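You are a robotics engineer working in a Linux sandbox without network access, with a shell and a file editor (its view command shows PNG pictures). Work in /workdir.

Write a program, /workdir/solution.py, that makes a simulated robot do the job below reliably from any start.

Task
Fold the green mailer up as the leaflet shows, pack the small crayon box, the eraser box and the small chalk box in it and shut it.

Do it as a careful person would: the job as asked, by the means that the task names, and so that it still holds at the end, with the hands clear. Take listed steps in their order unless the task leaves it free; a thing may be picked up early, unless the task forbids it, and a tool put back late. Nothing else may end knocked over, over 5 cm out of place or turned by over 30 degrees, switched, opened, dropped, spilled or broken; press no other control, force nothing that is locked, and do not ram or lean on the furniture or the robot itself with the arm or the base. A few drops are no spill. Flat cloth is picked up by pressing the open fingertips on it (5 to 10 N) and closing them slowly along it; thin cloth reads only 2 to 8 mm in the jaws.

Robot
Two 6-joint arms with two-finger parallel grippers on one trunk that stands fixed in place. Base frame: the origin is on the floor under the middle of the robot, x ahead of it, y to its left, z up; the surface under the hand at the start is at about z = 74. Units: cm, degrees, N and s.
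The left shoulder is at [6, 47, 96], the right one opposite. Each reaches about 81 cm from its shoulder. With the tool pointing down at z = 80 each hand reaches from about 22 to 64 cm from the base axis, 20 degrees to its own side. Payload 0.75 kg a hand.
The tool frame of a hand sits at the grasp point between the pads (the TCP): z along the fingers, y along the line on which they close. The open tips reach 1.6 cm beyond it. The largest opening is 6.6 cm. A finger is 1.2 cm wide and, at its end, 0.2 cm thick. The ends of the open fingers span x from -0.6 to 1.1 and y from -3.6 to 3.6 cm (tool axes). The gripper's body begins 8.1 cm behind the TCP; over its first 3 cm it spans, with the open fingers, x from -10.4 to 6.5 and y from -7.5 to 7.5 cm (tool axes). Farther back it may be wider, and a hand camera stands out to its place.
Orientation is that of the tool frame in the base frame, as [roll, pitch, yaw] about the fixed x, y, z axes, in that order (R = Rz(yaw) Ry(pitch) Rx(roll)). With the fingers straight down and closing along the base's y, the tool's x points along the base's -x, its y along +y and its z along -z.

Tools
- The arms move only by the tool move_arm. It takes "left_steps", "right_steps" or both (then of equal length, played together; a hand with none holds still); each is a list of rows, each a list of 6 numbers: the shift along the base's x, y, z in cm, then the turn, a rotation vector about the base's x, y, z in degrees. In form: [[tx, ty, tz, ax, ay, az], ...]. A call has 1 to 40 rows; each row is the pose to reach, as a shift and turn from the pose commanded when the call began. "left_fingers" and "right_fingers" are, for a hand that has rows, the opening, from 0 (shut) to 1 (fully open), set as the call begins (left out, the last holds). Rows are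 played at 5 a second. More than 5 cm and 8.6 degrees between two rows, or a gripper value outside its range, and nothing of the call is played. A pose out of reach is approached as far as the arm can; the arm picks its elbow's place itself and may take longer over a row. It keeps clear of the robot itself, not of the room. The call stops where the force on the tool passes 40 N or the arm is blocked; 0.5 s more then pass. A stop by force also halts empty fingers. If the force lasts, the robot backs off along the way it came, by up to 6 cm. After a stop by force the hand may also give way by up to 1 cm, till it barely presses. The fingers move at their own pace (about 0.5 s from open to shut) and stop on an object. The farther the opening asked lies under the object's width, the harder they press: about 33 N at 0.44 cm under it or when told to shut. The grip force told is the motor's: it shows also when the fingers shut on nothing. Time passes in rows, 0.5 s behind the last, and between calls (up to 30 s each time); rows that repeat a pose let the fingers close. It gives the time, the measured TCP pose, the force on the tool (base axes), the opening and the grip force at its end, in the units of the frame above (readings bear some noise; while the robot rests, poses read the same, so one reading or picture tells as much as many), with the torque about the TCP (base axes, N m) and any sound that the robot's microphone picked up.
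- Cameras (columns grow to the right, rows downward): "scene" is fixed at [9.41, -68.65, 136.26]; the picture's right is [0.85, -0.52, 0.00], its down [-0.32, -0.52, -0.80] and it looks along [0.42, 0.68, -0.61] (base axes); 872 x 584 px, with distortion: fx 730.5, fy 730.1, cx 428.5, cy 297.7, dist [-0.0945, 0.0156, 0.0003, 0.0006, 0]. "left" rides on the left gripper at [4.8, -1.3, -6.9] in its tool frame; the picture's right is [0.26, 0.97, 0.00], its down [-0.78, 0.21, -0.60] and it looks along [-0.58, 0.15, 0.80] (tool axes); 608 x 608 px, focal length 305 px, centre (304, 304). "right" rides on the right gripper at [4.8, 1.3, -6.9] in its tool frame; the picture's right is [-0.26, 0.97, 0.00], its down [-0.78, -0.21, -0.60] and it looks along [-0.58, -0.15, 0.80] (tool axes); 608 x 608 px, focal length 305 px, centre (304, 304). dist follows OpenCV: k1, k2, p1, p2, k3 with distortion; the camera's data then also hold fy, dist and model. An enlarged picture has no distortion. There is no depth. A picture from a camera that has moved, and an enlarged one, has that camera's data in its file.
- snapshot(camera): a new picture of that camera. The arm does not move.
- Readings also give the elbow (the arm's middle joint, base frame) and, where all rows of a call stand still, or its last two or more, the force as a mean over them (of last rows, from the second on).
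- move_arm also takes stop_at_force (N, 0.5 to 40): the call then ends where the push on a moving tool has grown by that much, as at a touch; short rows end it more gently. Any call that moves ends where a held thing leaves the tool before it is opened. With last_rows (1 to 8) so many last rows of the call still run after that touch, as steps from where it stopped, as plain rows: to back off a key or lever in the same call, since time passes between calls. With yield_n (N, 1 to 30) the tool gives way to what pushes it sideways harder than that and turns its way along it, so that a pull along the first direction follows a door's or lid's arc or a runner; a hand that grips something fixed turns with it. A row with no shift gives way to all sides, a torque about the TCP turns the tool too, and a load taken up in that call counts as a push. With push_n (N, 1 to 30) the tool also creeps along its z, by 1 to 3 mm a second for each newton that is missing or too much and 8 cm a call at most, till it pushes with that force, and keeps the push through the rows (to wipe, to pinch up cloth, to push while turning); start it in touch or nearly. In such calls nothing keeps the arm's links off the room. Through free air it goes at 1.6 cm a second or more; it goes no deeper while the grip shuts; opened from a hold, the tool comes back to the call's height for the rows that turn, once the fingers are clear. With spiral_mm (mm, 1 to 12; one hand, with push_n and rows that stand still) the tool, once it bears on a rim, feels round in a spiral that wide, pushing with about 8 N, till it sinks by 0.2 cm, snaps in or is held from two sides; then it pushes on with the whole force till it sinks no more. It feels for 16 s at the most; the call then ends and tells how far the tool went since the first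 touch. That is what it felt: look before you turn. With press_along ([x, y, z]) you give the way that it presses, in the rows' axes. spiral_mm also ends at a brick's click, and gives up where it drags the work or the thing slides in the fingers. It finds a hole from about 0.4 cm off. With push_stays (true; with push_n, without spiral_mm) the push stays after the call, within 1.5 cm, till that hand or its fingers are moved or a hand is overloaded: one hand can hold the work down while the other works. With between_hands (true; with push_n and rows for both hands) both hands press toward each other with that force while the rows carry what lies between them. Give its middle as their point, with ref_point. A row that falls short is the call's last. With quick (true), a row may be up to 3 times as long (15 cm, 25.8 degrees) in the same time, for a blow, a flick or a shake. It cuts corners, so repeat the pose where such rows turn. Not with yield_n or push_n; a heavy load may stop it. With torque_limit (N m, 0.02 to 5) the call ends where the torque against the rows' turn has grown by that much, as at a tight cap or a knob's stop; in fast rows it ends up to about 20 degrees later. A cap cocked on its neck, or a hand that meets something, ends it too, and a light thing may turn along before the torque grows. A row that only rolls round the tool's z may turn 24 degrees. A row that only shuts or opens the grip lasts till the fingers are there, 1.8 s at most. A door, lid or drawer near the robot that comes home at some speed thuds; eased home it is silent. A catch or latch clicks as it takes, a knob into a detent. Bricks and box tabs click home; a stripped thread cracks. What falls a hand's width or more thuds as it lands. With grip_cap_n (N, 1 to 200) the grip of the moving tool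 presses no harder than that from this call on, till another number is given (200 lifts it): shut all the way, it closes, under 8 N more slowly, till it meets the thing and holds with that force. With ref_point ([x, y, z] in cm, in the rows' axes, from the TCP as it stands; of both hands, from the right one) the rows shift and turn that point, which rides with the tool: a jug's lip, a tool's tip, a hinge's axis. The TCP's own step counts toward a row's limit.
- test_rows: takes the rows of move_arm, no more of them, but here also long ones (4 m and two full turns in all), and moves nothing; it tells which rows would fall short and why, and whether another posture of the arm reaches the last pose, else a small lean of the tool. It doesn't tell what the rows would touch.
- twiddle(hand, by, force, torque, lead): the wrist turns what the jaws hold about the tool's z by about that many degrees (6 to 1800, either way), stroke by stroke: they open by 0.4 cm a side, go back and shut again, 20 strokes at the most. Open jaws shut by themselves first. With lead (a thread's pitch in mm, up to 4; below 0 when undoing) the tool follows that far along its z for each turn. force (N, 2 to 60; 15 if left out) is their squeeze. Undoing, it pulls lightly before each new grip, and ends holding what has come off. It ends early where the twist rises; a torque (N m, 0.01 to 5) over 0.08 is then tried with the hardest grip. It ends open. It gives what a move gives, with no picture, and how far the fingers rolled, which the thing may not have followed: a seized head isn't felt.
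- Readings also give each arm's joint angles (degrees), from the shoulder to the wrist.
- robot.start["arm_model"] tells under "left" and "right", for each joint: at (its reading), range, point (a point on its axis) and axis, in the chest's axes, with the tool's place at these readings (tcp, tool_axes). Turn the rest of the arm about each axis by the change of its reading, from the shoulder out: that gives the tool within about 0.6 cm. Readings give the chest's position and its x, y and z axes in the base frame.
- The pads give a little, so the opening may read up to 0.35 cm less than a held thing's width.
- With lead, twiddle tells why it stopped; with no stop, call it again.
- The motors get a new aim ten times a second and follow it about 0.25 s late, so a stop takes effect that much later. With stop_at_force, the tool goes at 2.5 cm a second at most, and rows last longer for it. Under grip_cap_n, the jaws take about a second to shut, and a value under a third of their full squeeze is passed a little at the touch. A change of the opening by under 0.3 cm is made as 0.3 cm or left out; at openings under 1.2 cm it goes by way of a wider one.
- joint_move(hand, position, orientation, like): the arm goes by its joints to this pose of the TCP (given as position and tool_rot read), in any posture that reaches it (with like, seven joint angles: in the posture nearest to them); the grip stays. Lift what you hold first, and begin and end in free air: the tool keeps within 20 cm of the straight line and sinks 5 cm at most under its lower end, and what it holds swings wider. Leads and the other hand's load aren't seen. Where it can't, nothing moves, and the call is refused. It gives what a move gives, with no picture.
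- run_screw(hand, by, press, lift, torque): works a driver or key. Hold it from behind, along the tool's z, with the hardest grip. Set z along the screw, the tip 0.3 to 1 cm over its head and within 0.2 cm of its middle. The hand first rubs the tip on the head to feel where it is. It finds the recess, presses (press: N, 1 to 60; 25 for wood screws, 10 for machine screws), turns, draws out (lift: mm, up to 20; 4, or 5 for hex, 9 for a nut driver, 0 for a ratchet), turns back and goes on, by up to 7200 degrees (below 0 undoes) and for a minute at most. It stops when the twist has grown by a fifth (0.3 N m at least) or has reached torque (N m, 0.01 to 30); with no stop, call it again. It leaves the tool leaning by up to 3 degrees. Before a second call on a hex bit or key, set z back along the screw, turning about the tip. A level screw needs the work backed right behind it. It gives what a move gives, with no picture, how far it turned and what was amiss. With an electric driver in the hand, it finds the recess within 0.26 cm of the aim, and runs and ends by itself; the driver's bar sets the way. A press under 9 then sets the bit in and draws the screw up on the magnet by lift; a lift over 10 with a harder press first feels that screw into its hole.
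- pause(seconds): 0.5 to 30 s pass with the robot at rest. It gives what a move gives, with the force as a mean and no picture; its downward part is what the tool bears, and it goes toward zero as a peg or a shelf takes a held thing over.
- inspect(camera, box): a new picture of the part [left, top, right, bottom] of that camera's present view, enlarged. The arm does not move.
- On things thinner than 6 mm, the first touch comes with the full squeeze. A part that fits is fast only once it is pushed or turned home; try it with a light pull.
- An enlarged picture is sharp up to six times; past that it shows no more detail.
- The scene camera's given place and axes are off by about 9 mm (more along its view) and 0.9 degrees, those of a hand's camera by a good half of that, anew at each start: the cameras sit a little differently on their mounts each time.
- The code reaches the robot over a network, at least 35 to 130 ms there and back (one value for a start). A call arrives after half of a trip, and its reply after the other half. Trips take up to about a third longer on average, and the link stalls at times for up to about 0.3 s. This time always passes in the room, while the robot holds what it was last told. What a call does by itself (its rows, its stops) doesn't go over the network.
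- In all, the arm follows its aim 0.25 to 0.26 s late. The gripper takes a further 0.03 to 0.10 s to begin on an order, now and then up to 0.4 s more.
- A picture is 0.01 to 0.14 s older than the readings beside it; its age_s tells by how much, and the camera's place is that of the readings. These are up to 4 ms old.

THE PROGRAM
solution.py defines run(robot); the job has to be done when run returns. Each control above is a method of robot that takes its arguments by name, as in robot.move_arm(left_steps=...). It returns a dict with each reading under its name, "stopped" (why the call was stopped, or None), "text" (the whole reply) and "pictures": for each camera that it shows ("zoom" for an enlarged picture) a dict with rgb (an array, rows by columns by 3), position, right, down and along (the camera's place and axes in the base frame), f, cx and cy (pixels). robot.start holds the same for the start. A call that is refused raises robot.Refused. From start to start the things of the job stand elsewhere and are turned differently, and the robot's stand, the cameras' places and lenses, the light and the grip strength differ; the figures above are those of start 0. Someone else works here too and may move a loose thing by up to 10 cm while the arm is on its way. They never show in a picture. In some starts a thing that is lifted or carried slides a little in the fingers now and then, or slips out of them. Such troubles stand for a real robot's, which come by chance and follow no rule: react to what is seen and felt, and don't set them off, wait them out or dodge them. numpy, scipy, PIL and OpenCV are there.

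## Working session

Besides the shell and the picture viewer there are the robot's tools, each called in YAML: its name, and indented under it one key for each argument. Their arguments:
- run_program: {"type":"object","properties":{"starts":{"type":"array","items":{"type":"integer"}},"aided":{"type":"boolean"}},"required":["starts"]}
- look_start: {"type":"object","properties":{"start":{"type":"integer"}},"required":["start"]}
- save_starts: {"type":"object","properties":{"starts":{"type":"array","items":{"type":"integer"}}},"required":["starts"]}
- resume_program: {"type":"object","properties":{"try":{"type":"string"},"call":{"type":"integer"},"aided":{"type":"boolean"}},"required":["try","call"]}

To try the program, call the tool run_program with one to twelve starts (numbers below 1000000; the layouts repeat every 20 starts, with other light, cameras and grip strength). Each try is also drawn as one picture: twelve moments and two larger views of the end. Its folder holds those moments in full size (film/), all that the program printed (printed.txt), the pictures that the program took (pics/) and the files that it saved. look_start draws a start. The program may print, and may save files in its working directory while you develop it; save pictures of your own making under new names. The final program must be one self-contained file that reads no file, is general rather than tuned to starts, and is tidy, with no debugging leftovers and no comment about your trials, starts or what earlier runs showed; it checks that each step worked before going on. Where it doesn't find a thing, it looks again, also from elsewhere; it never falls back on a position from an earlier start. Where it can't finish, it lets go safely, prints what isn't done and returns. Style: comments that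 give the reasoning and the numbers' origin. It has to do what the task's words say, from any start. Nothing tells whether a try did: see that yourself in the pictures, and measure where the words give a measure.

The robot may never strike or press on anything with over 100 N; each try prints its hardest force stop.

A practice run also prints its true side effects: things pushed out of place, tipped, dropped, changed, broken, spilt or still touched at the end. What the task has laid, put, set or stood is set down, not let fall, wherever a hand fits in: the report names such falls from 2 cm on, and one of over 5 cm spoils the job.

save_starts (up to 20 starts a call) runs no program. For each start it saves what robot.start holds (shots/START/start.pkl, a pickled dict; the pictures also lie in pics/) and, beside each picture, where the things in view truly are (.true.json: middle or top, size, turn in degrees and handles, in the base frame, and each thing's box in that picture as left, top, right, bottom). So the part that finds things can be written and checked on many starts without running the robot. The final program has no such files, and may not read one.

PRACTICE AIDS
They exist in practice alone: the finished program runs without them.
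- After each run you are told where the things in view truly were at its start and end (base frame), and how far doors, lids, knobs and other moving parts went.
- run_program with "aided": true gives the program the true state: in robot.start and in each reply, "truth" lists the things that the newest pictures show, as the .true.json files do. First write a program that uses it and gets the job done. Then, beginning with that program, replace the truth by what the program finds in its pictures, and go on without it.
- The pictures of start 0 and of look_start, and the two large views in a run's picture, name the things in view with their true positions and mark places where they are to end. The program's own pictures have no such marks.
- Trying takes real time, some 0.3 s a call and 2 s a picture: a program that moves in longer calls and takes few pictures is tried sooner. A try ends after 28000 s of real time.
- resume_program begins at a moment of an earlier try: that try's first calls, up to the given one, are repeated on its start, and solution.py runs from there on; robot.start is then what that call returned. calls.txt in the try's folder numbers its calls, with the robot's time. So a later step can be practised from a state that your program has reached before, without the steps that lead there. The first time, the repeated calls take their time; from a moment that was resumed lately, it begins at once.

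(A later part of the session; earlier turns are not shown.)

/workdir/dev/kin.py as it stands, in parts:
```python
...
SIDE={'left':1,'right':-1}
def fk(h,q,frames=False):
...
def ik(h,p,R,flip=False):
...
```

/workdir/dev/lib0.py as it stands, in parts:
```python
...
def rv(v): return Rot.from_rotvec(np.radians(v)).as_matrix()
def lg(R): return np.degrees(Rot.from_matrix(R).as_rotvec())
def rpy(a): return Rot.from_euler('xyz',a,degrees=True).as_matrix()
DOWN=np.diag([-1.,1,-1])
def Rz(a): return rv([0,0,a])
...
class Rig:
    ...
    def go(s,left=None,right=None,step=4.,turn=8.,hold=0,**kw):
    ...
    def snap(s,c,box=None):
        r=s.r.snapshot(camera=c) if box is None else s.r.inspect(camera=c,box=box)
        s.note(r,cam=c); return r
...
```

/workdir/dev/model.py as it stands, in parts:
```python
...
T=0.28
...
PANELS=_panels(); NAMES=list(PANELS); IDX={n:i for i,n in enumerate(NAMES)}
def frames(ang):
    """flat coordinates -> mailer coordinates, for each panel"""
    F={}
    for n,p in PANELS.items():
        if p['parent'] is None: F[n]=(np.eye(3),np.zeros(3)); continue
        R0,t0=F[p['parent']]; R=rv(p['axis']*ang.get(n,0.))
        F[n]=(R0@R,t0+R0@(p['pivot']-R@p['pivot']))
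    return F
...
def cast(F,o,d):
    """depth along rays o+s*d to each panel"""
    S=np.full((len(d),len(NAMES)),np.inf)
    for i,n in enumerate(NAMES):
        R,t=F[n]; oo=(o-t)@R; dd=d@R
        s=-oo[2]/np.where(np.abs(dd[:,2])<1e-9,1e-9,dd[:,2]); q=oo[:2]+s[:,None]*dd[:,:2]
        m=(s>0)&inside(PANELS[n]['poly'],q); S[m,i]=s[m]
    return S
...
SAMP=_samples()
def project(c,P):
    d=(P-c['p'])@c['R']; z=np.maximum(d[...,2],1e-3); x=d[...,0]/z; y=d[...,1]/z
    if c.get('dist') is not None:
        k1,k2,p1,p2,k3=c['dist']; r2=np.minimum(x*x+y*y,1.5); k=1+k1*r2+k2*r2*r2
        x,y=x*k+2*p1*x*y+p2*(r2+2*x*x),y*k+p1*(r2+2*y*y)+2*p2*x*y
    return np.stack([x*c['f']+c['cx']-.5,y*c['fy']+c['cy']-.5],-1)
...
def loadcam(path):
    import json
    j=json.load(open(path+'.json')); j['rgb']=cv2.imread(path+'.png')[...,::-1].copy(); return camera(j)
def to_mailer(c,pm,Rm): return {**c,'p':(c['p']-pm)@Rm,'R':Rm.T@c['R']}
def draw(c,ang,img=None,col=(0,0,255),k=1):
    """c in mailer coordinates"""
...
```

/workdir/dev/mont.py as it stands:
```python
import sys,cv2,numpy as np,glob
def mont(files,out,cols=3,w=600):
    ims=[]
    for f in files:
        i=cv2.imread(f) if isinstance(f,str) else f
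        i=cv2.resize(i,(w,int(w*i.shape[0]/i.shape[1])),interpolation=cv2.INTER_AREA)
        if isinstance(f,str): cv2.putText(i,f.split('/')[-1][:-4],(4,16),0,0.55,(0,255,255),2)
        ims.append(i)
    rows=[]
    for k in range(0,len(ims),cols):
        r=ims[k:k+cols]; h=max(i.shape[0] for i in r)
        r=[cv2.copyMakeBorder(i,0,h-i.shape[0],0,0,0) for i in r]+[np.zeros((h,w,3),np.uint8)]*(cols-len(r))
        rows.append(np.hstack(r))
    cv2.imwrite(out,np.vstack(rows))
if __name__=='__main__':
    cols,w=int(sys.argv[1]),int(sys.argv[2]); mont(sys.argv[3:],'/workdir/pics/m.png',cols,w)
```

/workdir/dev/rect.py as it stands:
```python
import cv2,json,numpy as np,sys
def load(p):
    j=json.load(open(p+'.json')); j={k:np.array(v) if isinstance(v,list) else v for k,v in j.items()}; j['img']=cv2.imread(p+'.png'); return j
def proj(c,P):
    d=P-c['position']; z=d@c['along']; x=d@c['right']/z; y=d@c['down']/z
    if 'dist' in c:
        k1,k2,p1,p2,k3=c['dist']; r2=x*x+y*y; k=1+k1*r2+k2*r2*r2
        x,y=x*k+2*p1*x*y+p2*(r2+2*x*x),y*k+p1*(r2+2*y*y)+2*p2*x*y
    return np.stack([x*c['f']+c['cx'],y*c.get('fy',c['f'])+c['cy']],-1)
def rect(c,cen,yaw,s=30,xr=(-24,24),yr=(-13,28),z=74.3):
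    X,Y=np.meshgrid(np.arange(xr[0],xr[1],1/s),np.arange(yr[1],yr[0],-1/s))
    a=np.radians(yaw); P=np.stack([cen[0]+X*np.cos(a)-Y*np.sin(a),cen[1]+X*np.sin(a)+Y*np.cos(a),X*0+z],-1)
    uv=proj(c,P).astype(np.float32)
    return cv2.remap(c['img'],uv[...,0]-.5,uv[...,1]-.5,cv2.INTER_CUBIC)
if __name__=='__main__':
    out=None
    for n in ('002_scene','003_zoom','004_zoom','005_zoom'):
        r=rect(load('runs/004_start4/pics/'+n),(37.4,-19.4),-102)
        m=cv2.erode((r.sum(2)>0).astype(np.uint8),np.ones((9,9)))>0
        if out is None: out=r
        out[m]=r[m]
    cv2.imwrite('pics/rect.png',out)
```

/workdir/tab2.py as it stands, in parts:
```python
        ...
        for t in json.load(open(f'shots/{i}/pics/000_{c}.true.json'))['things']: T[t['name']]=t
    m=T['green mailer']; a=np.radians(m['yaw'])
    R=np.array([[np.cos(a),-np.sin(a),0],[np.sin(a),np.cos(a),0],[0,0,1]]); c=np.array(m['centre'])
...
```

View /workdir/pics/m.png

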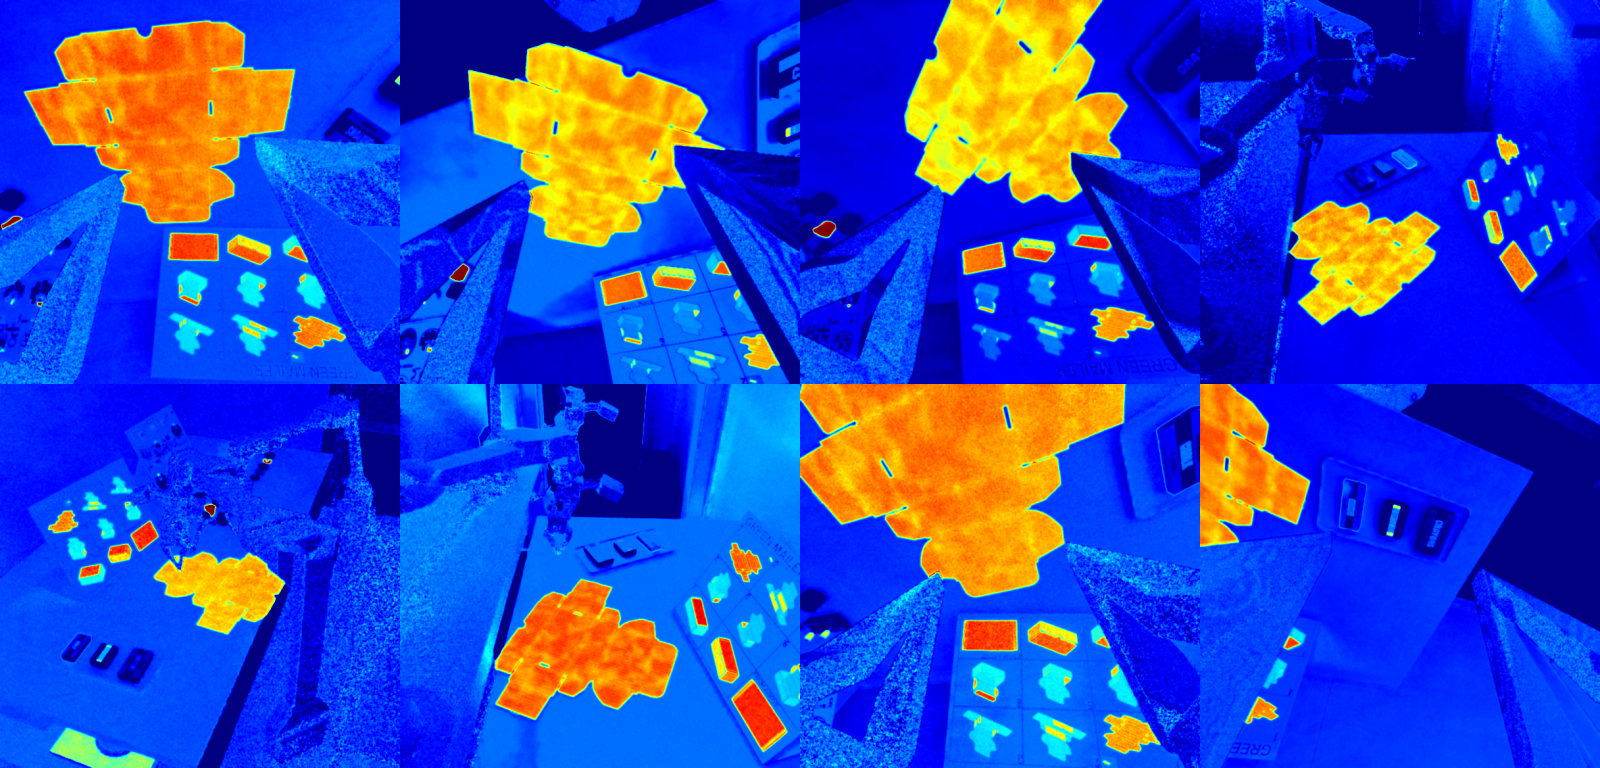

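```bash
cd /workdir/dev; cat > fit.py <<'E'
from model import *
from scipy.ndimage import map_coordinates
ANC=np.zeros((len(NAMES),len(NAMES)),bool)
for i,n in enumerate(NAMES):
    while PANELS[n]['parent']: ANC[i,IDX[n]]=True; n=PANELS[n]['parent']
def features(c):
    if 'g' not in c:
        f=cv2.GaussianBlur(c['rgb'].astype(np.float32),(0,0),0.7)+12
        c['g']=np.log(f[...,1]/np.maximum(f[...,0],f[...,2])); c['v']=f.max(2)-12
        c['rb']=(c['rgb'][...,0].astype(np.float32)+c['rgb'][...,2])/2
    return c
def edges(c,F):
    idx=SAMP[:,0].astype(int); Rs=np.array([F[n][0] for n in NAMES])[idx]; ts=np.array([F[n][1] for n in NAMES])[idx]
    P=Rs[:,:,0]*SAMP[:,1:2]+Rs[:,:,1]*SAMP[:,2:3]+ts; t=Rs[:,:,0]*SAMP[:,3:4]+Rs[:,:,1]*SAMP[:,4:5]; nz=Rs[:,:,2]; o=np.cross(t,nz)
    d=P-c['p']; m=np.cross(t,d); m/=np.linalg.norm(m,axis=1)[:,None]; m*=np.sign(np.sum(m*o,1))[:,None]
    P=P+nz*(T/2*np.sign(np.sum(m*nz,1)))[:,None]
    uv=project(c,P); n=project(c,P+0.01*t)-uv; n=n[:,::-1]*[1,-1]; n/=np.linalg.norm(n,axis=1)[:,None]+1e-12
    n*=np.sign(np.sum(n*(project(c,P+0.01*m)-uv),1))[:,None]
    z=(P-c['p'])@c['R'][:,2]; h,w=c['rgb'].shape[:2]
    ok=(z>2)&(uv[:,0]>3)&(uv[:,0]<w-4)&(uv[:,1]>3)&(uv[:,1]<h-4)
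    idx,P,m,uv,n,z=[a[ok] for a in (idx,P,m,uv,n,z)]
    D=cast(F,c['p'],P+m*0.3-c['p']); D[np.arange(len(D)),idx]=np.inf
    return idx,P,uv,n,z,D.min(1)
def seek(c,uv,n,reach):
    s=np.arange(-reach-4,reach+4.01,0.5 if reach<8 else 1.); k=int(round(3/(s[1]-s[0])))
    q=uv[:,None]+s[None,:,None]*n[:,None]; co=[q[...,1],q[...,0]]
    g=map_coordinates(c['g'],co,order=1,cval=np.nan); v=map_coordinates(c['v'],co,order=1,cval=0)
    pg=np.nan_to_num(np.clip((g-0.1)/0.15,0,1)); pb=np.nan_to_num(np.clip((0.25-g)/0.15,0,1))*np.clip((v-45)/25,0,1)
    cg=np.cumsum(pg,1); cb=np.cumsum(pb,1)
    j=np.arange(k,len(s)-k-1); sc=np.minimum(cg[:,j]-cg[:,j-k],cb[:,j+k]-cb[:,j])/k
    best=np.argmax(sc-0.3*np.abs(s[j])/reach,1); good=sc[np.arange(len(sc)),best]>0.6; off=s[j][best]+(s[1]-s[0])/2
    e=np.arange(-2.5,2.6,0.5); q=uv[:,None]+(off[:,None]+e)[...,None]*n[:,None]
    r=map_coordinates(c['rb'],[q[...,1],q[...,0]],order=1,mode='nearest'); dr=np.maximum(np.diff(r,axis=1),0)**2+1e-6
    return off+(dr@((e[1:]+e[:-1])/2))/dr.sum(1),good
def fit(cams,ang,free=(),sig_ang=20,sig=(2.,5.),reaches=(30,20,12,8,5,3,3),verbose=False):
    cams=[features(dict(c)) for c in cams]; ang=dict(ang); fi=[IDX[n] for n in free]
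    N=6*len(cams)+len(fi); x=np.zeros(N)
    W=np.r_[np.tile([1/sig[0]]*3+[1/np.radians(sig[1])]*3,len(cams)),np.ones(len(fi))/np.radians(sig_ang)]**2
    for reach in reaches:
        F=frames(ang); Js=[];rs=[];info=[]
        for k,c in enumerate(cams):
            idx,P,uv,n,z,D=edges(c,F); s=np.isinf(D); idx,P,uv,n,z=[a[s] for a in (idx,P,uv,n,z)]
            off,good=seek(c,uv,n,reach); tot=len(off); idx,P,uv,n,z,off=[a[good] for a in (idx,P,uv,n,z,off)]
            G=np.stack([np.sum((project(c,P+0.01*e)-uv)*n,1)/0.01 for e in np.eye(3)],1)
            J=np.zeros((len(P),N)); J[:,6*k:6*k+3]=-G; J[:,6*k+3:6*k+6]=-np.cross(P-c['p'],G)
            for a,i in enumerate(fi):
                pn=PANELS[NAMES[i]]; R,t=F[NAMES[i]]
                J[:,6*len(cams)+a]=ANC[idx,i]*np.sum(np.cross(R@pn['axis'],P-(R@pn['pivot']+t))*G,1)
            Js.append(J); rs.append(off); info.append((tot,idx))
        J=np.vstack(Js); r=np.concatenate(rs); dx=np.zeros(N); sc=max(0.7,reach/5)
        for it in range(6):
            w=1/(1+((r-J@dx)/(sc*(3 if it==0 else 1)))**2)/(2*sc)**2
            H=(J*w[:,None]).T@J+np.diag(W); dx=np.linalg.solve(H,J.T@(w*r)-W*x)
        x+=dx
        for k,c in enumerate(cams): c['p']=c['p']+dx[6*k:6*k+3]; c['R']=rv(np.degrees(dx[6*k+3:6*k+6]))@c['R']
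        for a,n in enumerate(free): ang[n]=ang.get(n,0)+np.degrees(dx[6*len(cams)+a])
    res=r-J@dx; sd=np.sqrt(np.diag(np.linalg.inv(H)))
    return cams,ang,dict(n=int((np.abs(res)<1.5).sum()),tot=sum(i[0] for i in info),med=float(np.median(np.abs(res))) if len(res) else 9,sd=sd)
def truth_pose(things):
    m=[t for t in things if t['name']=='green mailer'][0]; return np.array(m['centre'])+[0,0,0.04],Rz(m['yaw'])
E
cat > cal1.py <<'E'
from fit import *
from kin import *
from mont import mont
import sys,glob,time
run=sys.argv[1]; L=pickle.load(open(f'/workdir/runs/{run}/log.pkl','rb'))
pm,Rm=truth_pose(L[0]['r']['truth']); out=[];ims=[]
files=sorted(f[:-4] for f in glob.glob(f'/workdir/runs/{run}/pics/*.png') if '/000_' not in f); k=0
for e in L:
    if 'left_position' in e['r']: last=e['r']
    if 'cam' in e:
        f=files[k]; k+=1; h=e['cam']
        if h=='scene' or len(out)>=30: continue
        c=to_mailer(loadcam(f),pm,Rm); t=time.time()
        (c2,),_,q=fit([c],{},reaches=(40,30,20,12,8,5,3,3))
        p,R=np.array(last[h+'_position']),rpy(last[h+'_tool_rot'])
        dR=Rm@c2['R']@c['R'].T@Rm.T; cp=Rm@c['p']+pm; cp2=Rm@c2['p']+pm; p2=cp2+dR@(p-cp)
        print(h[0],'dtcp',p2-p,'drot',lg(dR),'n',q['n'],q['tot'],round(q['med'],2),'sd',round(q['sd'][:3].max(),2),'q',np.round(last[h+'_joint angles']).astype(int))
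        out.append(dict(h=h,q=np.array(last[h+'_joint angles']),p=p,R=R,c0=(cp,Rm@c['R']),c1=(cp2,Rm@c2['R']),n=q['n'],sd=q['sd'],F=last[h+'_force'])); ims.append(draw(c2,{}))
pickle.dump(out,open(f'cal_{run}.pkl','wb')); mont(ims[::4],'/workdir/pics/m.png',4,450); print(time.time()-t)
E
python3 cal1.py 005_start17; python3 cal1.py 005_start2
```

```text
r dtcp [ 0.07 -0.34 -0.17] drot [-2.06  0.67 -1.68] n 293 357 0.26 sd 0.14 q [56  8  0 92  0 81 56]
r dtcp [ 0.07 -0.4  -0.18] drot [-1.97  0.83 -1.75] n 275 344 0.35 sd 0.08 q [52 14  0 98  0 67 52]
r dtcp [ 0.1  -0.44 -0.08] drot [-1.74  1.   -1.89] n 207 301 0.22 sd 0.06 q [ 50  21   0 100   0  58  50]
r dtcp [-0.3  -0.68 -0.13] drot [-1.26  1.46 -1.85] n 243 364 0.33 sd 0.06 q [ 46  14   0 104   1  64   0]
r dtcp [-0.4  -1.04 -0.07] drot [-1.16  2.2  -1.89] n 221 292 0.21 sd 0.05 q [ 40  17   0  98   1  66 -51]
r dtcp [-0.42 -0.26 -0.04] drot [ 1.39  3.16 -0.33] n 285 338 0.21 sd 0.04 q [   5    5    0  122   36   58 -106]
r dtcp [-0.44 -0.18  0.52] drot [ 0.53  2.77 -0.69] n 269 360 0.14 sd 0.05 q [ 10  20   0 102  33  79 -53]
r dtcp [-0.19  0.01  0.53] drot [-0.15  2.32 -0.77] n 271 361 0.24 sd 0.05 q [ 19  20   0 103  36  73  -1]
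r dtcp [0.15 0.48 0.76] drot [ 2.32  1.89 -0.41] n 327 357 0.24 sd 0.06 q [  1   1   0 145  66  58 -48]
r dtcp [-0.15  0.05 -0.44] drot [-0.07  2.7  -0.91] n 291 352 0.28 sd 0.06 q [ 45 -19   0 152  27  10  26]
r dtcp [ 0.79 -0.46 -0.36] drot [-2.37  0.61 -2.41] n 244 299 0.38 sd 0.09 q [ 58  -3   0 132 -16  22 120]
r dtcp [ 0.58 -0.21 -0.16] drot [-2.13  2.28 -1.1 ] n 152 210 0.29 sd 0.14 q [ 38  15   0 105  21  47 116]
r dtcp [ 0.67 -0.44 -0.23] drot [-3.05  1.   -1.82] n 153 212 0.24 sd 0.1 q [ 50  30   0  78  -1  70 141]
r dtcp [ 0.4  -0.17 -0.33] drot [-2.89  0.53 -1.68] n 258 317 0.26 sd 0.08 q [ 54  21   0  82   1  76 100]
r dtcp [ 0.06 -0.36 -0.09] drot [-1.82  1.06 -1.68] n 256 332 0.31 sd 0.09 q [50 14  0 99  4 67 49]
l dtcp [-0.49 -0.24  0.64] drot [-0.51  1.61  2.41] n 277 357 0.26 sd 0.15 q [66 38  0 46  6 83 66]
l dtcp [-0.43 -0.2   0.66] drot [-0.53  1.64  2.67] n 271 360 0.33 sd 0.08 q [64 47  0 44  6 76 64]
l dtcp [-0.38 -0.16  0.68] drot [-0.58  1.62  2.9 ] n 227 325 0.29 sd 0.07 q [63 54  0 44  7 70 62]
l dtcp [-0.57  0.44  0.56] drot [-1.12  1.8   2.86] n 245 358 0.24 sd 0.05 q [60 44  0 57  8 68 13]
l dtcp [-0.42  1.05  0.41] drot [-1.23  1.8   2.75] n 261 329 0.2 sd 0.04 q [ 54  45   0  53  10  72 -38]
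l dtcp [-0.05  1.03  0.19] drot [-1.9   2.08  2.97] n 343 369 0.17 sd 0.08 q [  20   12    0  120   61   50 -111]
l dtcp [-0.14  0.83  0.83] drot [-1.29  2.11  2.94] n 357 363 0.16 sd 0.06 q [ 26  31   0  91  53  71 -51]
l dtcp [0.13 0.38 1.2 ] drot [-0.81  2.07  2.88] n 297 365 0.18 sd 0.05 q [40 37  0 79 54 64  7]
l dtcp [0.27 0.58 0.77] drot [-1.01  2.05  3.32] n 342 358 0.17 sd 0.1 q [ 34  12   0 144 112  53 -65]
l dtcp [-0.11  0.35  0.48] drot [-1.4   1.78  3.38] n 290 314 0.19 sd 0.08 q [  64   10    0  130  175   12 -102]
l dtcp [-0.07  0.31  0.52] drot [-1.38  1.76  3.45] n 272 309 0.21 sd 0.08 q [ 64  11   0 127 176  10 -99]
l dtcp [0.39 0.19 0.97] drot [-1.16  2.07  3.2 ] n 225 271 0.21 sd 0.06 q [ 47  22   0 105  61  23  52]
l dtcp [ 0.08 -0.42  0.77] drot [-0.52  1.46  3.57] n 141 146 0.15 sd 0.27 q [ 52  19   0 103  13  35  97]
l dtcp [-0.21 -0.18  0.86] drot [-0.86  1.95  3.14] n 298 360 0.25 sd 0.09 q [ 52  12   0 102  24  47  48]
l dtcp [-0.4   0.34  0.74] drot [-1.02  1.87  3.25] n 277 357 0.22 sd 0.09 q [51 21  0 93 29 57 -1]
0.1792011260986328
r dtcp [ 0.84  0.17 -1.04] drot [-0.15 -2.39  0.75] n 317 357 0.32 sd 0.12 q [60  9  0 90  0 81 60]
r dtcp [ 0.83  0.18 -1.02] drot [-0.19 -2.25  1.16] n 295 358 0.39 sd 0.08 q [59 13  0 98  0 67 58]
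r dtcp [ 0.82  0.07 -1.01] drot [-0.07 -2.13  1.52] n 218 283 0.4 sd 0.06 q [ 56  20   0 101   0  58  56]
r dtcp [ 0.8   0.64 -1.14] drot [-0.16 -2.23  1.4 ] n 208 306 0.23 sd 0.07 q [ 51  13   0 105   2  63   6]
r dtcp [ 0.33  1.02 -1.11] drot [-0.46 -2.06  1.31] n 199 261 0.22 sd 0.05 q [ 45  15   0 101   2  66 -46]
r dtcp [-0.03  1.06 -0.88] drot [-1.51 -1.19  1.22] n 285 334 0.21 sd 0.04 q [  10    0    0  128   37   55 -102]
r dtcp [-0.    0.74 -1.46] drot [-1.38 -1.46  1.08] n 275 353 0.15 sd 0.04 q [ 14  15   0 109  35  75 -52]
r dtcp [ 0.05  0.18 -1.75] drot [-1.11 -1.86  1.  ] n 282 351 0.28 sd 0.04 q [ 24  15   0 110  38  69   1]
r dtcp [ 0.09  0.5  -1.5 ] drot [-1.36 -0.88  1.62] n 306 358 0.24 sd 0.06 q [  8  -4   0 151  72  54 -48]
r dtcp [ 0.79  0.38 -0.84] drot [-0.46 -2.31  1.51] n 257 292 0.27 sd 0.07 q [ 45 -16   0 151  47  10   7]
r dtcp [ 0.24  0.44 -1.02] drot [-0.09 -2.09  1.79] n 222 305 0.28 sd 0.08 q [ 61  -3   0 133 -19  19 126]
r dtcp [-0.47  0.06 -1.32] drot [-1.   -2.31  1.09] n 167 217 0.31 sd 0.07 q [ 44  11   0 112  21  40 121]
r dtcp [-0.33 -0.15 -1.14] drot [-0.77 -2.46  1.14] n 164 220 0.26 sd 0.11 q [ 55  26   0  85  -2  64 146]
r dtcp [ 0.23 -0.14 -1.24] drot [-0.58 -2.64  0.8 ] n 232 325 0.19 sd 0.09 q [ 59  18   0  87   3  72 104]
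r dtcp [ 0.76  0.08 -1.17] drot [-0.28 -2.24  1.15] n 282 344 0.41 sd 0.08 q [ 54  12   0 102   7  65  52]
l dtcp [0.21 0.2  0.06] drot [-1.14 -0.89 -4.53] n 310 359 0.26 sd 0.13 q [67 33  0 55  5 79 67]
l dtcp [0.22 0.19 0.11] drot [-1.07 -0.94 -4.37] n 293 360 0.33 sd 0.08 q [67 40  0 58  5 68 66]
l dtcp [0.26 0.18 0.16] drot [-1.1  -0.93 -4.31] n 265 340 0.45 sd 0.05 q [66 49  0 53  6 65 64]
l dtcp [ 0.26 -0.05  0.09] drot [-1.29 -1.35 -4.22] n 219 329 0.23 sd 0.05 q [62 36  0 72  8 61 14]
l dtcp [ 0.04 -0.22  0.16] drot [-1.46 -1.62 -4.06] n 228 290 0.23 sd 0.05 q [ 56  36   0  70  10  64 -37]
l dtcp [0.44 0.25 0.08] drot [-0.1  -3.91 -1.87] n 342 371 0.2 sd 0.07 q [  19    6    0  129   63   50 -116]
l dtcp [ 0.59  0.12 -0.09] drot [-1.88 -3.81 -1.79] n 330 365 0.16 sd 0.06 q [ 26  24   0 102  54  68 -55]
l dtcp [ 0.61  0.33 -0.21] drot [-1.97 -3.57 -1.95] n 312 364 0.21 sd 0.05 q [40 30  0 92 57 60  2]
l dtcp [ 0.58  0.75 -0.56] drot [ 1.06 -4.14 -0.98] n 341 357 0.2 sd 0.08 q [ 30  10   0 147 108  55 -66]
l dtcp [ 0.1   1.04 -0.52] drot [ 2.68 -2.37 -2.34] n 250 280 0.18 sd 0.08 q [  63    7    0  133  173   12 -101]
l dtcp [ 0.1   1.07 -0.53] drot [ 2.66 -2.32 -2.43] n 250 277 0.18 sd 0.08 q [  63    8    0  131  175   11 -100]
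l dtcp [ 0.26  0.81 -0.25] drot [ 0.47 -3.6  -2.2 ] n 204 259 0.21 sd 0.06 q [ 49  17   0 112  64  21  49]
l dtcp [ 0.04  0.44 -0.02] drot [-0.45 -2.06 -3.81] n 142 199 0.18 sd 0.1 q [ 55  18   0 102   9  35 103]
l dtcp [ 0.38  0.33 -0.01] drot [-1.07 -2.22 -3.56] n 286 359 0.23 sd 0.08 q [ 56  12   0 102  21  46  54]
l dtcp [ 0.49  0.06 -0.02] drot [-1.75 -2.37 -3.4 ] n 260 360 0.2 sd 0.08 q [ 54  17   0 100  28  53   0]
0.18225526809692383
```

View /workdir/pics/m.png

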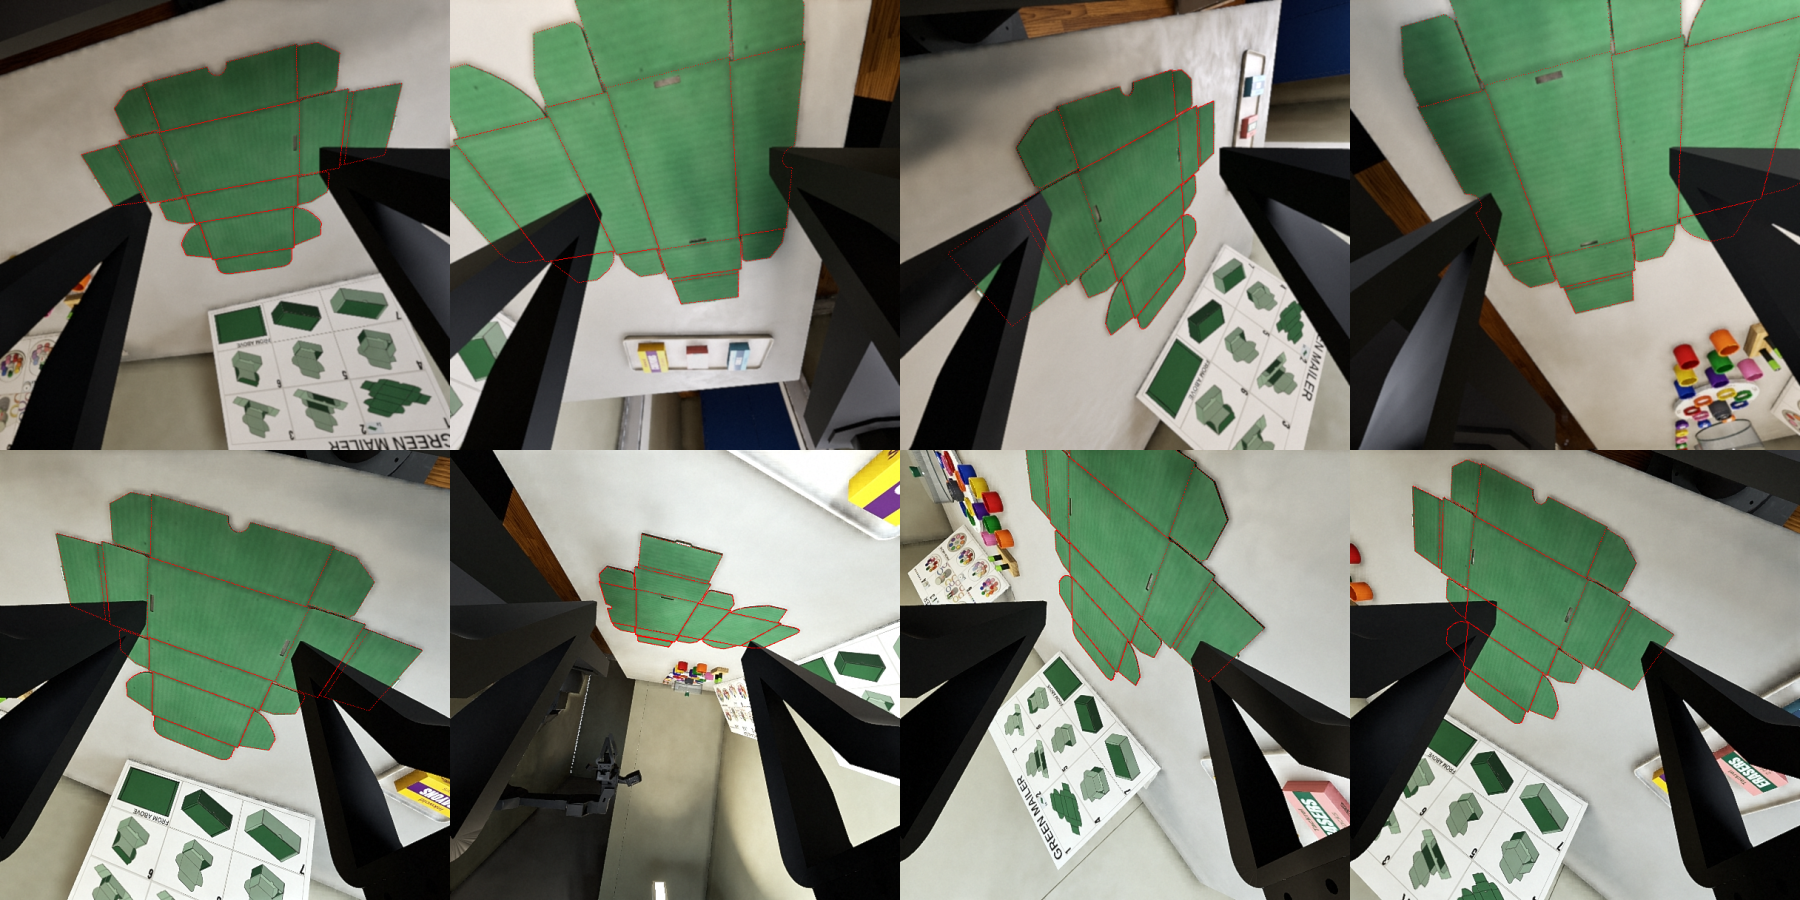

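```bash
cd /workdir/dev; cat > cal2.py <<'E'
from kin import *
from scipy.optimize import least_squares
def grav(h,q):
    p,R,F=fk(h,q,True)
    # rough link masses: upper arm, forearm, wrist+gripper
    coms=[((F[1][0]+F[2][0])/2*0.6+F[2][0]*0.4,0.8,2),((F[2][0]+F[4][0])/2,0.75,4),(p-11*R[:,2],0.9,6)]
    t=np.zeros(6)
    for j,(o,a) in enumerate(F):
        for c,m,k in coms:
            if j<k: t[j]+=np.cross(c-o,[0,0,-9.81*m])@a/100
    return t
def Q(q): return np.r_[q[:2],0,q[2:]]
for run in ('005_start2','005_start17'):
  D=pickle.load(open(f'cal_{run}.pkl','rb'))
  for mode in ('off','off+sag','off+sag+base'):
    for h in SIDE:
        E=[d for d in D if d['h']==h]
        def res(x,show=False):
            r=[]
            for d in E:
                q=d['q']; t=grav(h,q); dq=x[:6]+(x[12:18]*t if 'sag' in mode else 0)
                p0,R0=fk(h,q); p1,R1=fk(h,q+Q(dq))
                p1=d['p']+p1-p0; R1=R1@R0.T@d['R']
                if 'base' in mode: p1=p1+x[18:21]; 
                cp=(d['c0'][0]-d['p'])@d['R']; cR=d['R'].T@d['c0'][1]
                Rc=R1@rv(x[9:12])@cR; pc=p1+R1@(cp+x[6:9])
                dR=d['c1'][1]@Rc.T; e=d['c1'][0]+dR@(p1-pc)-p1
                r.append(np.r_[e,lg(dR)])
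            r=np.array(r)
            if show: return r
            return np.r_[(r*[10,10,10,4,4,4]).ravel(),x[:6]/4,x[6:9]/0.5,x[9:12]/0.6,x[12:18]/1,x[18:]/1]
        s=least_squares(res,np.zeros(21)); r=res(s.x,True)
        print(run,h,mode,'rms',np.sqrt((r**2).mean(0)),'\n   off',s.x[:6],'cam',s.x[6:12],'sag',s.x[12:18],s.x[18:])
E
python3 cal2.py
```

```text
005_start2 left off rms [0.11 0.06 0.05 0.18 0.17 0.11] 
   off [-0.22 -0.39  0.78  0.82 -1.25 -4.98] cam [-0.22  0.28 -0.12  0.02  0.02  0.09] sag [0. 0. 0. 0. 0. 0.] [0. 0. 0.]
005_start2 right off rms [0.09 0.08 0.06 0.24 0.31 0.16] 
   off [ 1.09 -0.01  0.14 -2.02 -1.09  0.52] cam [-0.62 -0.31  1.08 -0.16 -0.44  0.  ] sag [0. 0. 0. 0. 0. 0.] [0. 0. 0.]
005_start2 left off+sag rms [0.09 0.06 0.05 0.18 0.16 0.11] 
   off [-0.2  -0.22  0.22  0.87 -1.36 -4.97] cam [-0.23  0.28 -0.15 -0.    0.03  0.09] sag [ 0.   -0.02  0.19  0.25 -0.33  0.  ] [0. 0. 0.]
005_start2 right off+sag rms [0.09 0.08 0.07 0.24 0.29 0.14] 
   off [ 1.1  -0.27  0.18 -2.04 -1.08  0.55] cam [-0.62 -0.31  1.09 -0.19 -0.41  0.  ] sag [ 0.    0.04 -0.01  0.06  0.26  0.  ] [0. 0. 0.]
005_start2 left off+sag+base rms [0.04 0.02 0.03 0.06 0.08 0.03] 
   off [ 0.   -0.12  0.15  0.71 -1.2  -4.64] cam [-0.32  0.16 -0.15 -0.18  0.08  0.1 ] sag [ 0.   -0.02  0.05 -0.27 -0.11 -0.  ] [-0.04  0.37 -0.29]
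005_start2 right off+sag+base rms [0.06 0.06 0.05 0.11 0.13 0.07] 
   off [ 0.23 -0.04 -0.59 -2.13 -0.78 -0.19] cam [-0.68 -0.4   0.79 -0.14 -0.23  0.02] sag [-0.    0.02  0.11 -0.29 -0.24  0.  ] [-0.59  0.44 -0.37]
005_start17 left off rms [0.06 0.06 0.04 0.14 0.14 0.09] 
   off [-0.79  0.13  0.04  1.73  0.17  1.71] cam [ 0.73 -0.42 -0.59  0.24 -0.5  -0.01] sag [0. 0. 0. 0. 0. 0.] [0. 0. 0.]
005_start17 right off rms [0.08 0.16 0.11 0.16 0.21 0.14] 
   off [-0.81  1.   -1.27 -0.14  2.97  1.15] cam [ 0.28  0.32  0.11 -0.34 -0.68  0.  ] sag [0. 0. 0. 0. 0. 0.] [0. 0. 0.]
005_start17 left off+sag rms [0.06 0.05 0.03 0.14 0.13 0.09] 
   off [-0.79  0.39 -0.11  1.73  0.15  1.67] cam [ 0.74 -0.42 -0.61  0.19 -0.49 -0.01] sag [-0.   -0.03  0.04 -0.23 -0.25  0.  ] [0. 0. 0.]
005_start17 right off+sag rms [0.08 0.15 0.07 0.24 0.12 0.11] 
   off [-0.78  1.64 -1.79 -0.29  2.86  1.19] cam [ 0.29  0.33  0.06 -0.36 -0.62 -0.  ] sag [-0.   -0.1   0.17 -0.99 -0.01  0.  ] [0. 0. 0.]
005_start17 left off+sag+base rms [0.05 0.06 0.02 0.11 0.11 0.07] 
   off [-0.77  0.26 -0.14  1.67  0.23  1.78] cam [ 0.71 -0.47 -0.68  0.13 -0.47  0.  ] sag [ 0.   -0.02  0.02 -0.41 -0.14 -0.  ] [-0.02  0.04 -0.2 ]
005_start17 right off+sag+base rms [0.07 0.07 0.05 0.12 0.17 0.08] 
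   off [-0.14  0.36 -0.9  -0.15  2.54  1.69] cam [ 0.42  0.4  -0.   -0.4  -0.75  0.01] sag [ 0.   -0.02  0.24 -0.44  0.18  0.  ] [ 0.76 -0.07 -0.09]
```

```bash
cd /workdir; python3 dev/mont.py 3 600 $(ls runs/005_start2/pics/*zoom.png | head -3) $(ls runs/005_start17/pics/*zoom.png | head -3)
```

```text
(no output)
```

View /workdir/pics/m.png

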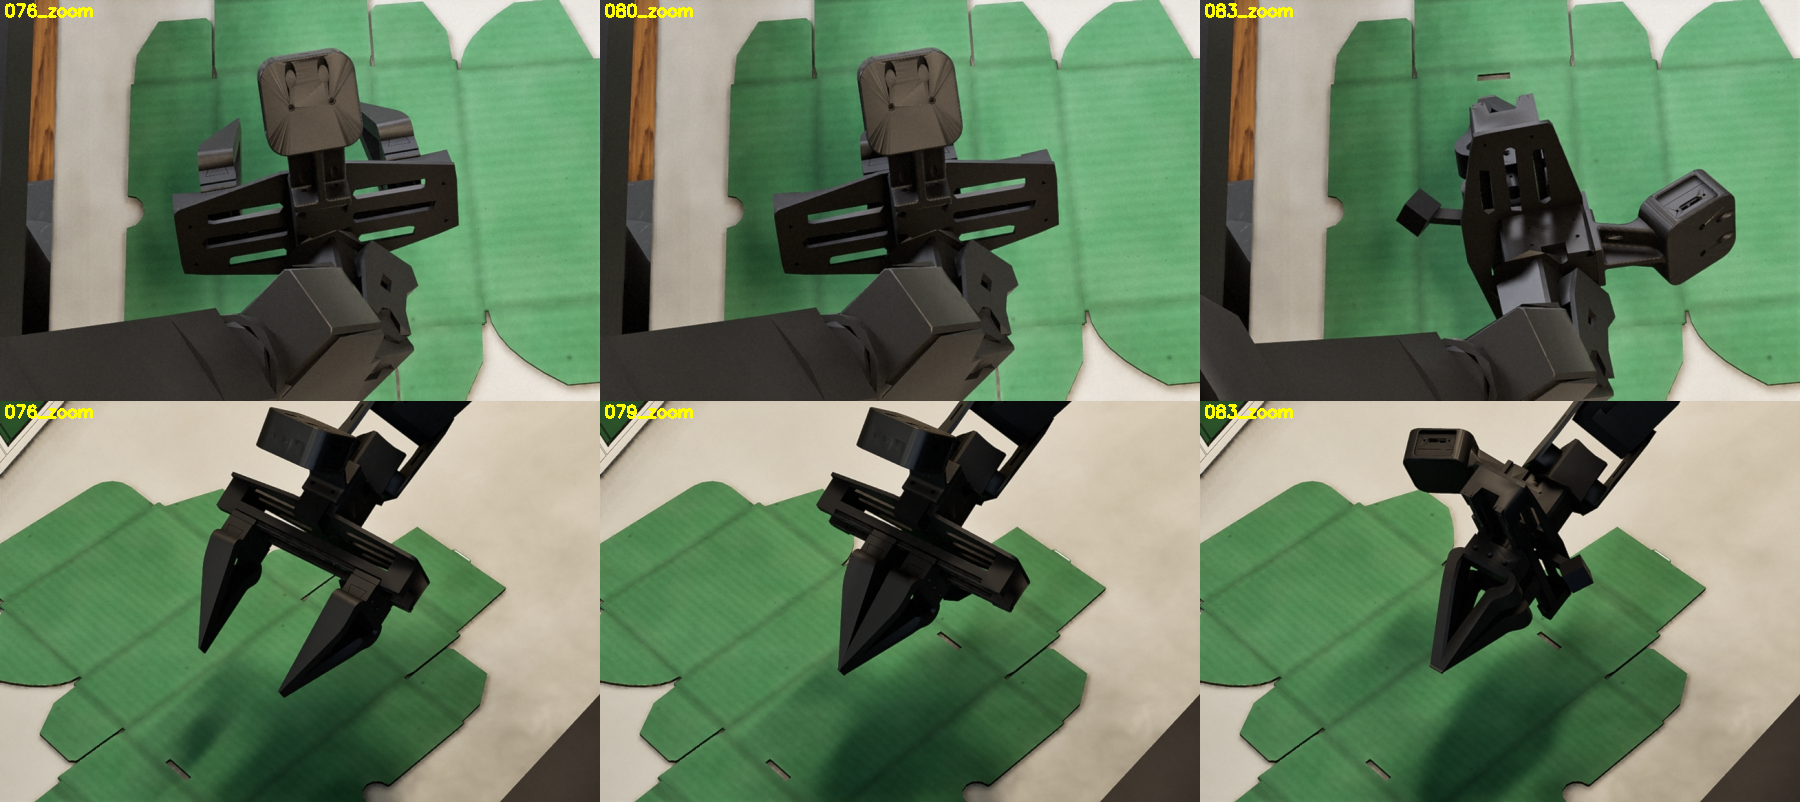

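```bash
cd /workdir; cat > solution.py <<'E'
import sys; sys.path.insert(0,'/workdir/dev')
from lib0 import *
from kin import *
from rect import proj
def run(robot):
    g=Rig(robot)
    sc=robot.start['pictures']['scene']
    def zoom(P,half=60):
        u,v=proj(sc,np.array(P,float)); u=np.clip(u,half*1.5,872-half*1.5); v=np.clip(v,half,584-half)
        g.snap('scene',[int(u-half*1.5),int(v-half),int(u+half*1.5),int(v+half)])
    g.go(left=([30,45,105],DOWN),right=([40,-15,82],DOWN))
    for f in (1,0.6,0.3,0):
        g.go(right=([40,-15,82],DOWN),right_fingers=f,hold=4); g.snap('right'); g.snap('right',[170,160,450,440])
    # tool turned so that the scene camera sees it along tool x, then along tool y
    p=np.array([42,-8,86.]); d=p-sc['position']; d/=np.linalg.norm(d)
    z=np.cross(d,np.cross([0,0,-1],d)); z=-z/np.linalg.norm(z)*np.sign(z[2])
    for R in (np.c_[d,np.cross(z,d),z],np.c_[np.cross(d,z),d,z]):
        if R[2,0]>0.3: R=R@Rz(180)
        for fl in (0,1): print(ik('right',p,R,fl))
    for R in (Rz(30)@DOWN,Rz(-60)@DOWN,Rz(120)@DOWN):
      for f in (1,0):
        g.go(right=(p,R),right_fingers=f,hold=4); zoom(p-7*R[:,2],75)
      g.snap('right')
    g.snap('scene')
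E
```

```text
(no output)
```

run_program:
  starts: [17]
  aided: true

```text
start 17: the program ran to its end; ended at 28 s after 29 calls; force stops 0; side effects: none; picture: runs/006_start17/film.png
truly, at the start (base frame, cm): green mailer middle [37.8, -14.5, 74.1], turned -95.0 degrees; small crayon box middle [51.7, 22.6, 75.2], turned -80.0 degrees; green mailer inside top [38.2, -14.5, 74.3], turned -95.0 degrees; eraser box middle [43.1, 21.5, 75.2], turned -80.0 degrees; small chalk box middle [35.2, 20.5, 75.2], turned -80.0 degrees; green mailer front wall middle [29.8, -13.7, 74.1], turned to 0.0 degrees (shut 90.0, open 0.0); supply tray middle [43.1, 21.5, 74.5], turned -83.0 degrees; green mailer left front ear middle [30.9, -2.6, 74.1], turned to -0.0 degrees (shut 90.0, open 0.0); green mailer right front ear middle [28.9, -24.9, 74.1], turned to -0.0 degrees (shut 90.0, open 0.0); green mailer left outer wall middle [38.9, -2.2, 74.1], turned to -0.0 degrees (shut 90.0, open 0.0); green mailer left inner wall middle [39.5, 4.1, 74.1], turned to -0.0 degrees (shut 90.0, open 0.0); green mailer right outer wall middle [36.7, -26.7, 74.1], turned to -0.0 degrees (shut 90.0, open 0.0); green mailer left wall top middle [39.2, 1.0, 74.1], turned to -0.0 degrees (shut 90.0, open 0.0); green mailer back wall middle [45.9, -15.2, 74.1], turned to -0.0 degrees (shut 90.0, open 0.0); green mailer right wall top middle [36.4, -29.9, 74.1], turned to -0.0 degrees (shut 90.0, open 0.0); green mailer left back ear middle [46.7, -4.0, 74.1], turned to 0.0 degrees (shut 90.0, open 0.0)
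truly, at the end (base frame, cm): green mailer middle [37.8, -14.5, 74.1], turned -95.0 degrees; small crayon box middle [51.7, 22.6, 75.2], turned -80.0 degrees; green mailer inside top [38.2, -14.5, 74.3], turned -95.0 degrees; eraser box middle [43.1, 21.5, 75.2], turned -80.0 degrees; small chalk box middle [35.2, 20.5, 75.2], turned -80.0 degrees; green mailer left back ear middle [46.7, -4.0, 74.1], turned to 0.0 degrees (shut 90.0, open 0.0); green mailer back wall middle [45.9, -15.2, 74.1], turned to -0.0 degrees (shut 90.0, open 0.0); green mailer left outer wall middle [38.9, -2.2, 74.1], turned to -0.0 degrees (shut 90.0, open 0.0); green mailer left wall top middle [39.2, 1.0, 74.1], turned to -0.0 degrees (shut 90.0, open 0.0); green mailer left front ear middle [30.9, -2.6, 74.1], turned to -0.0 degrees (shut 90.0, open 0.0); green mailer front wall middle [29.8, -13.7, 74.1], turned to 0.0 degrees (shut 90.0, open 0.0); green mailer left lid wing middle [54.6, -5.6, 74.1], turned to 0.0 degrees (shut 90.0, open 0.0); green mailer left inner wall middle [39.5, 4.1, 74.1], turned to -0.0 degrees (shut 90.0, open 0.0); green mailer lid middle [53.7, -15.9, 74.1], turned to -0.0 degrees (shut 90.0, open 0.0); green mailer right back ear middle [44.7, -26.3, 74.1], turned to 0.0 degrees (shut 90.0, open 0.0); green mailer right outer wall middle [36.7, -26.7, 74.1], turned to -0.0 degrees (shut 90.0, open 0.0)
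truly, parts that move: green mailer front wall turns from 90 (shut) to 0 (open) degrees: 0 at the start, 0 to 0 on the way, 0 at the end; green mailer left front ear turns from 90 (shut) to 0 (open) degrees: -0 at the start, -0 to -0 on the way, -0 at the end; green mailer right front ear turns from 90 (shut) to 0 (open) degrees: -0 at the start, -0 to -0 on the way, -0 at the end; green mailer left outer wall turns from 90 (shut) to 0 (open) degrees: -0 at the start, -0 to -0 on the way, -0 at the end; green mailer left inner wall turns from 90 (shut) to 0 (open) degrees: -0 at the start, -0 to -0 on the way, -0 at the end; green mailer right outer wall turns from 90 (shut) to 0 (open) degrees: -0 at the start, -0 to -0 on the way, -0 at the end; green mailer left wall top turns from 90 (shut) to 0 (open) degrees: -0 at the start, -0 to -0 on the way, -0 at the end; green mailer back wall turns from 90 (shut) to 0 (open) degrees: -0 at the start, -0 to -0 on the way, -0 at the end
(array([  31.36,   49.89,    0.  ,   62.63,   47.02,   84.68, -115.54]), np.float64(54.61926546719935))
(array([  31.36,   49.89,    0.  ,   62.63, -132.98,  -84.68,   64.46]), np.float64(54.61926546719935))
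(array([ 31.36,  49.89,   0.  ,  62.63,  47.02,  84.68, 154.46]), np.float64(54.61926546719935))
(array([  31.36,   49.89,    0.  ,   62.63, -132.98,  -84.68,  -25.54]), np.float64(54.61926546719935))
```

```bash
cd /workdir; ls runs/006*/pics/*.png; python3 dev/mont.py 4 480 $(ls runs/006*/pics/*.png | tail -n +4 | head -8)
```

```text
runs/006_start17/pics/000_left.png
runs/006_start17/pics/000_right.png
runs/006_start17/pics/000_scene.png
runs/006_start17/pics/003_right.png
runs/006_start17/pics/004_zoom.png
runs/006_start17/pics/007_right.png
runs/006_start17/pics/008_zoom.png
runs/006_start17/pics/010_right.png
runs/006_start17/pics/011_zoom.png
runs/006_start17/pics/013_right.png
runs/006_start17/pics/014_zoom.png
runs/006_start17/pics/017_zoom.png
runs/006_start17/pics/019_zoom.png
runs/006_start17/pics/020_right.png
runs/006_start17/pics/023_zoom.png
runs/006_start17/pics/025_zoom.png
runs/006_start17/pics/026_right.png
runs/006_start17/pics/029_zoom.png
runs/006_start17/pics/031_zoom.png
runs/006_start17/pics/032_right.png
runs/006_start17/pics/033_scene.png
```

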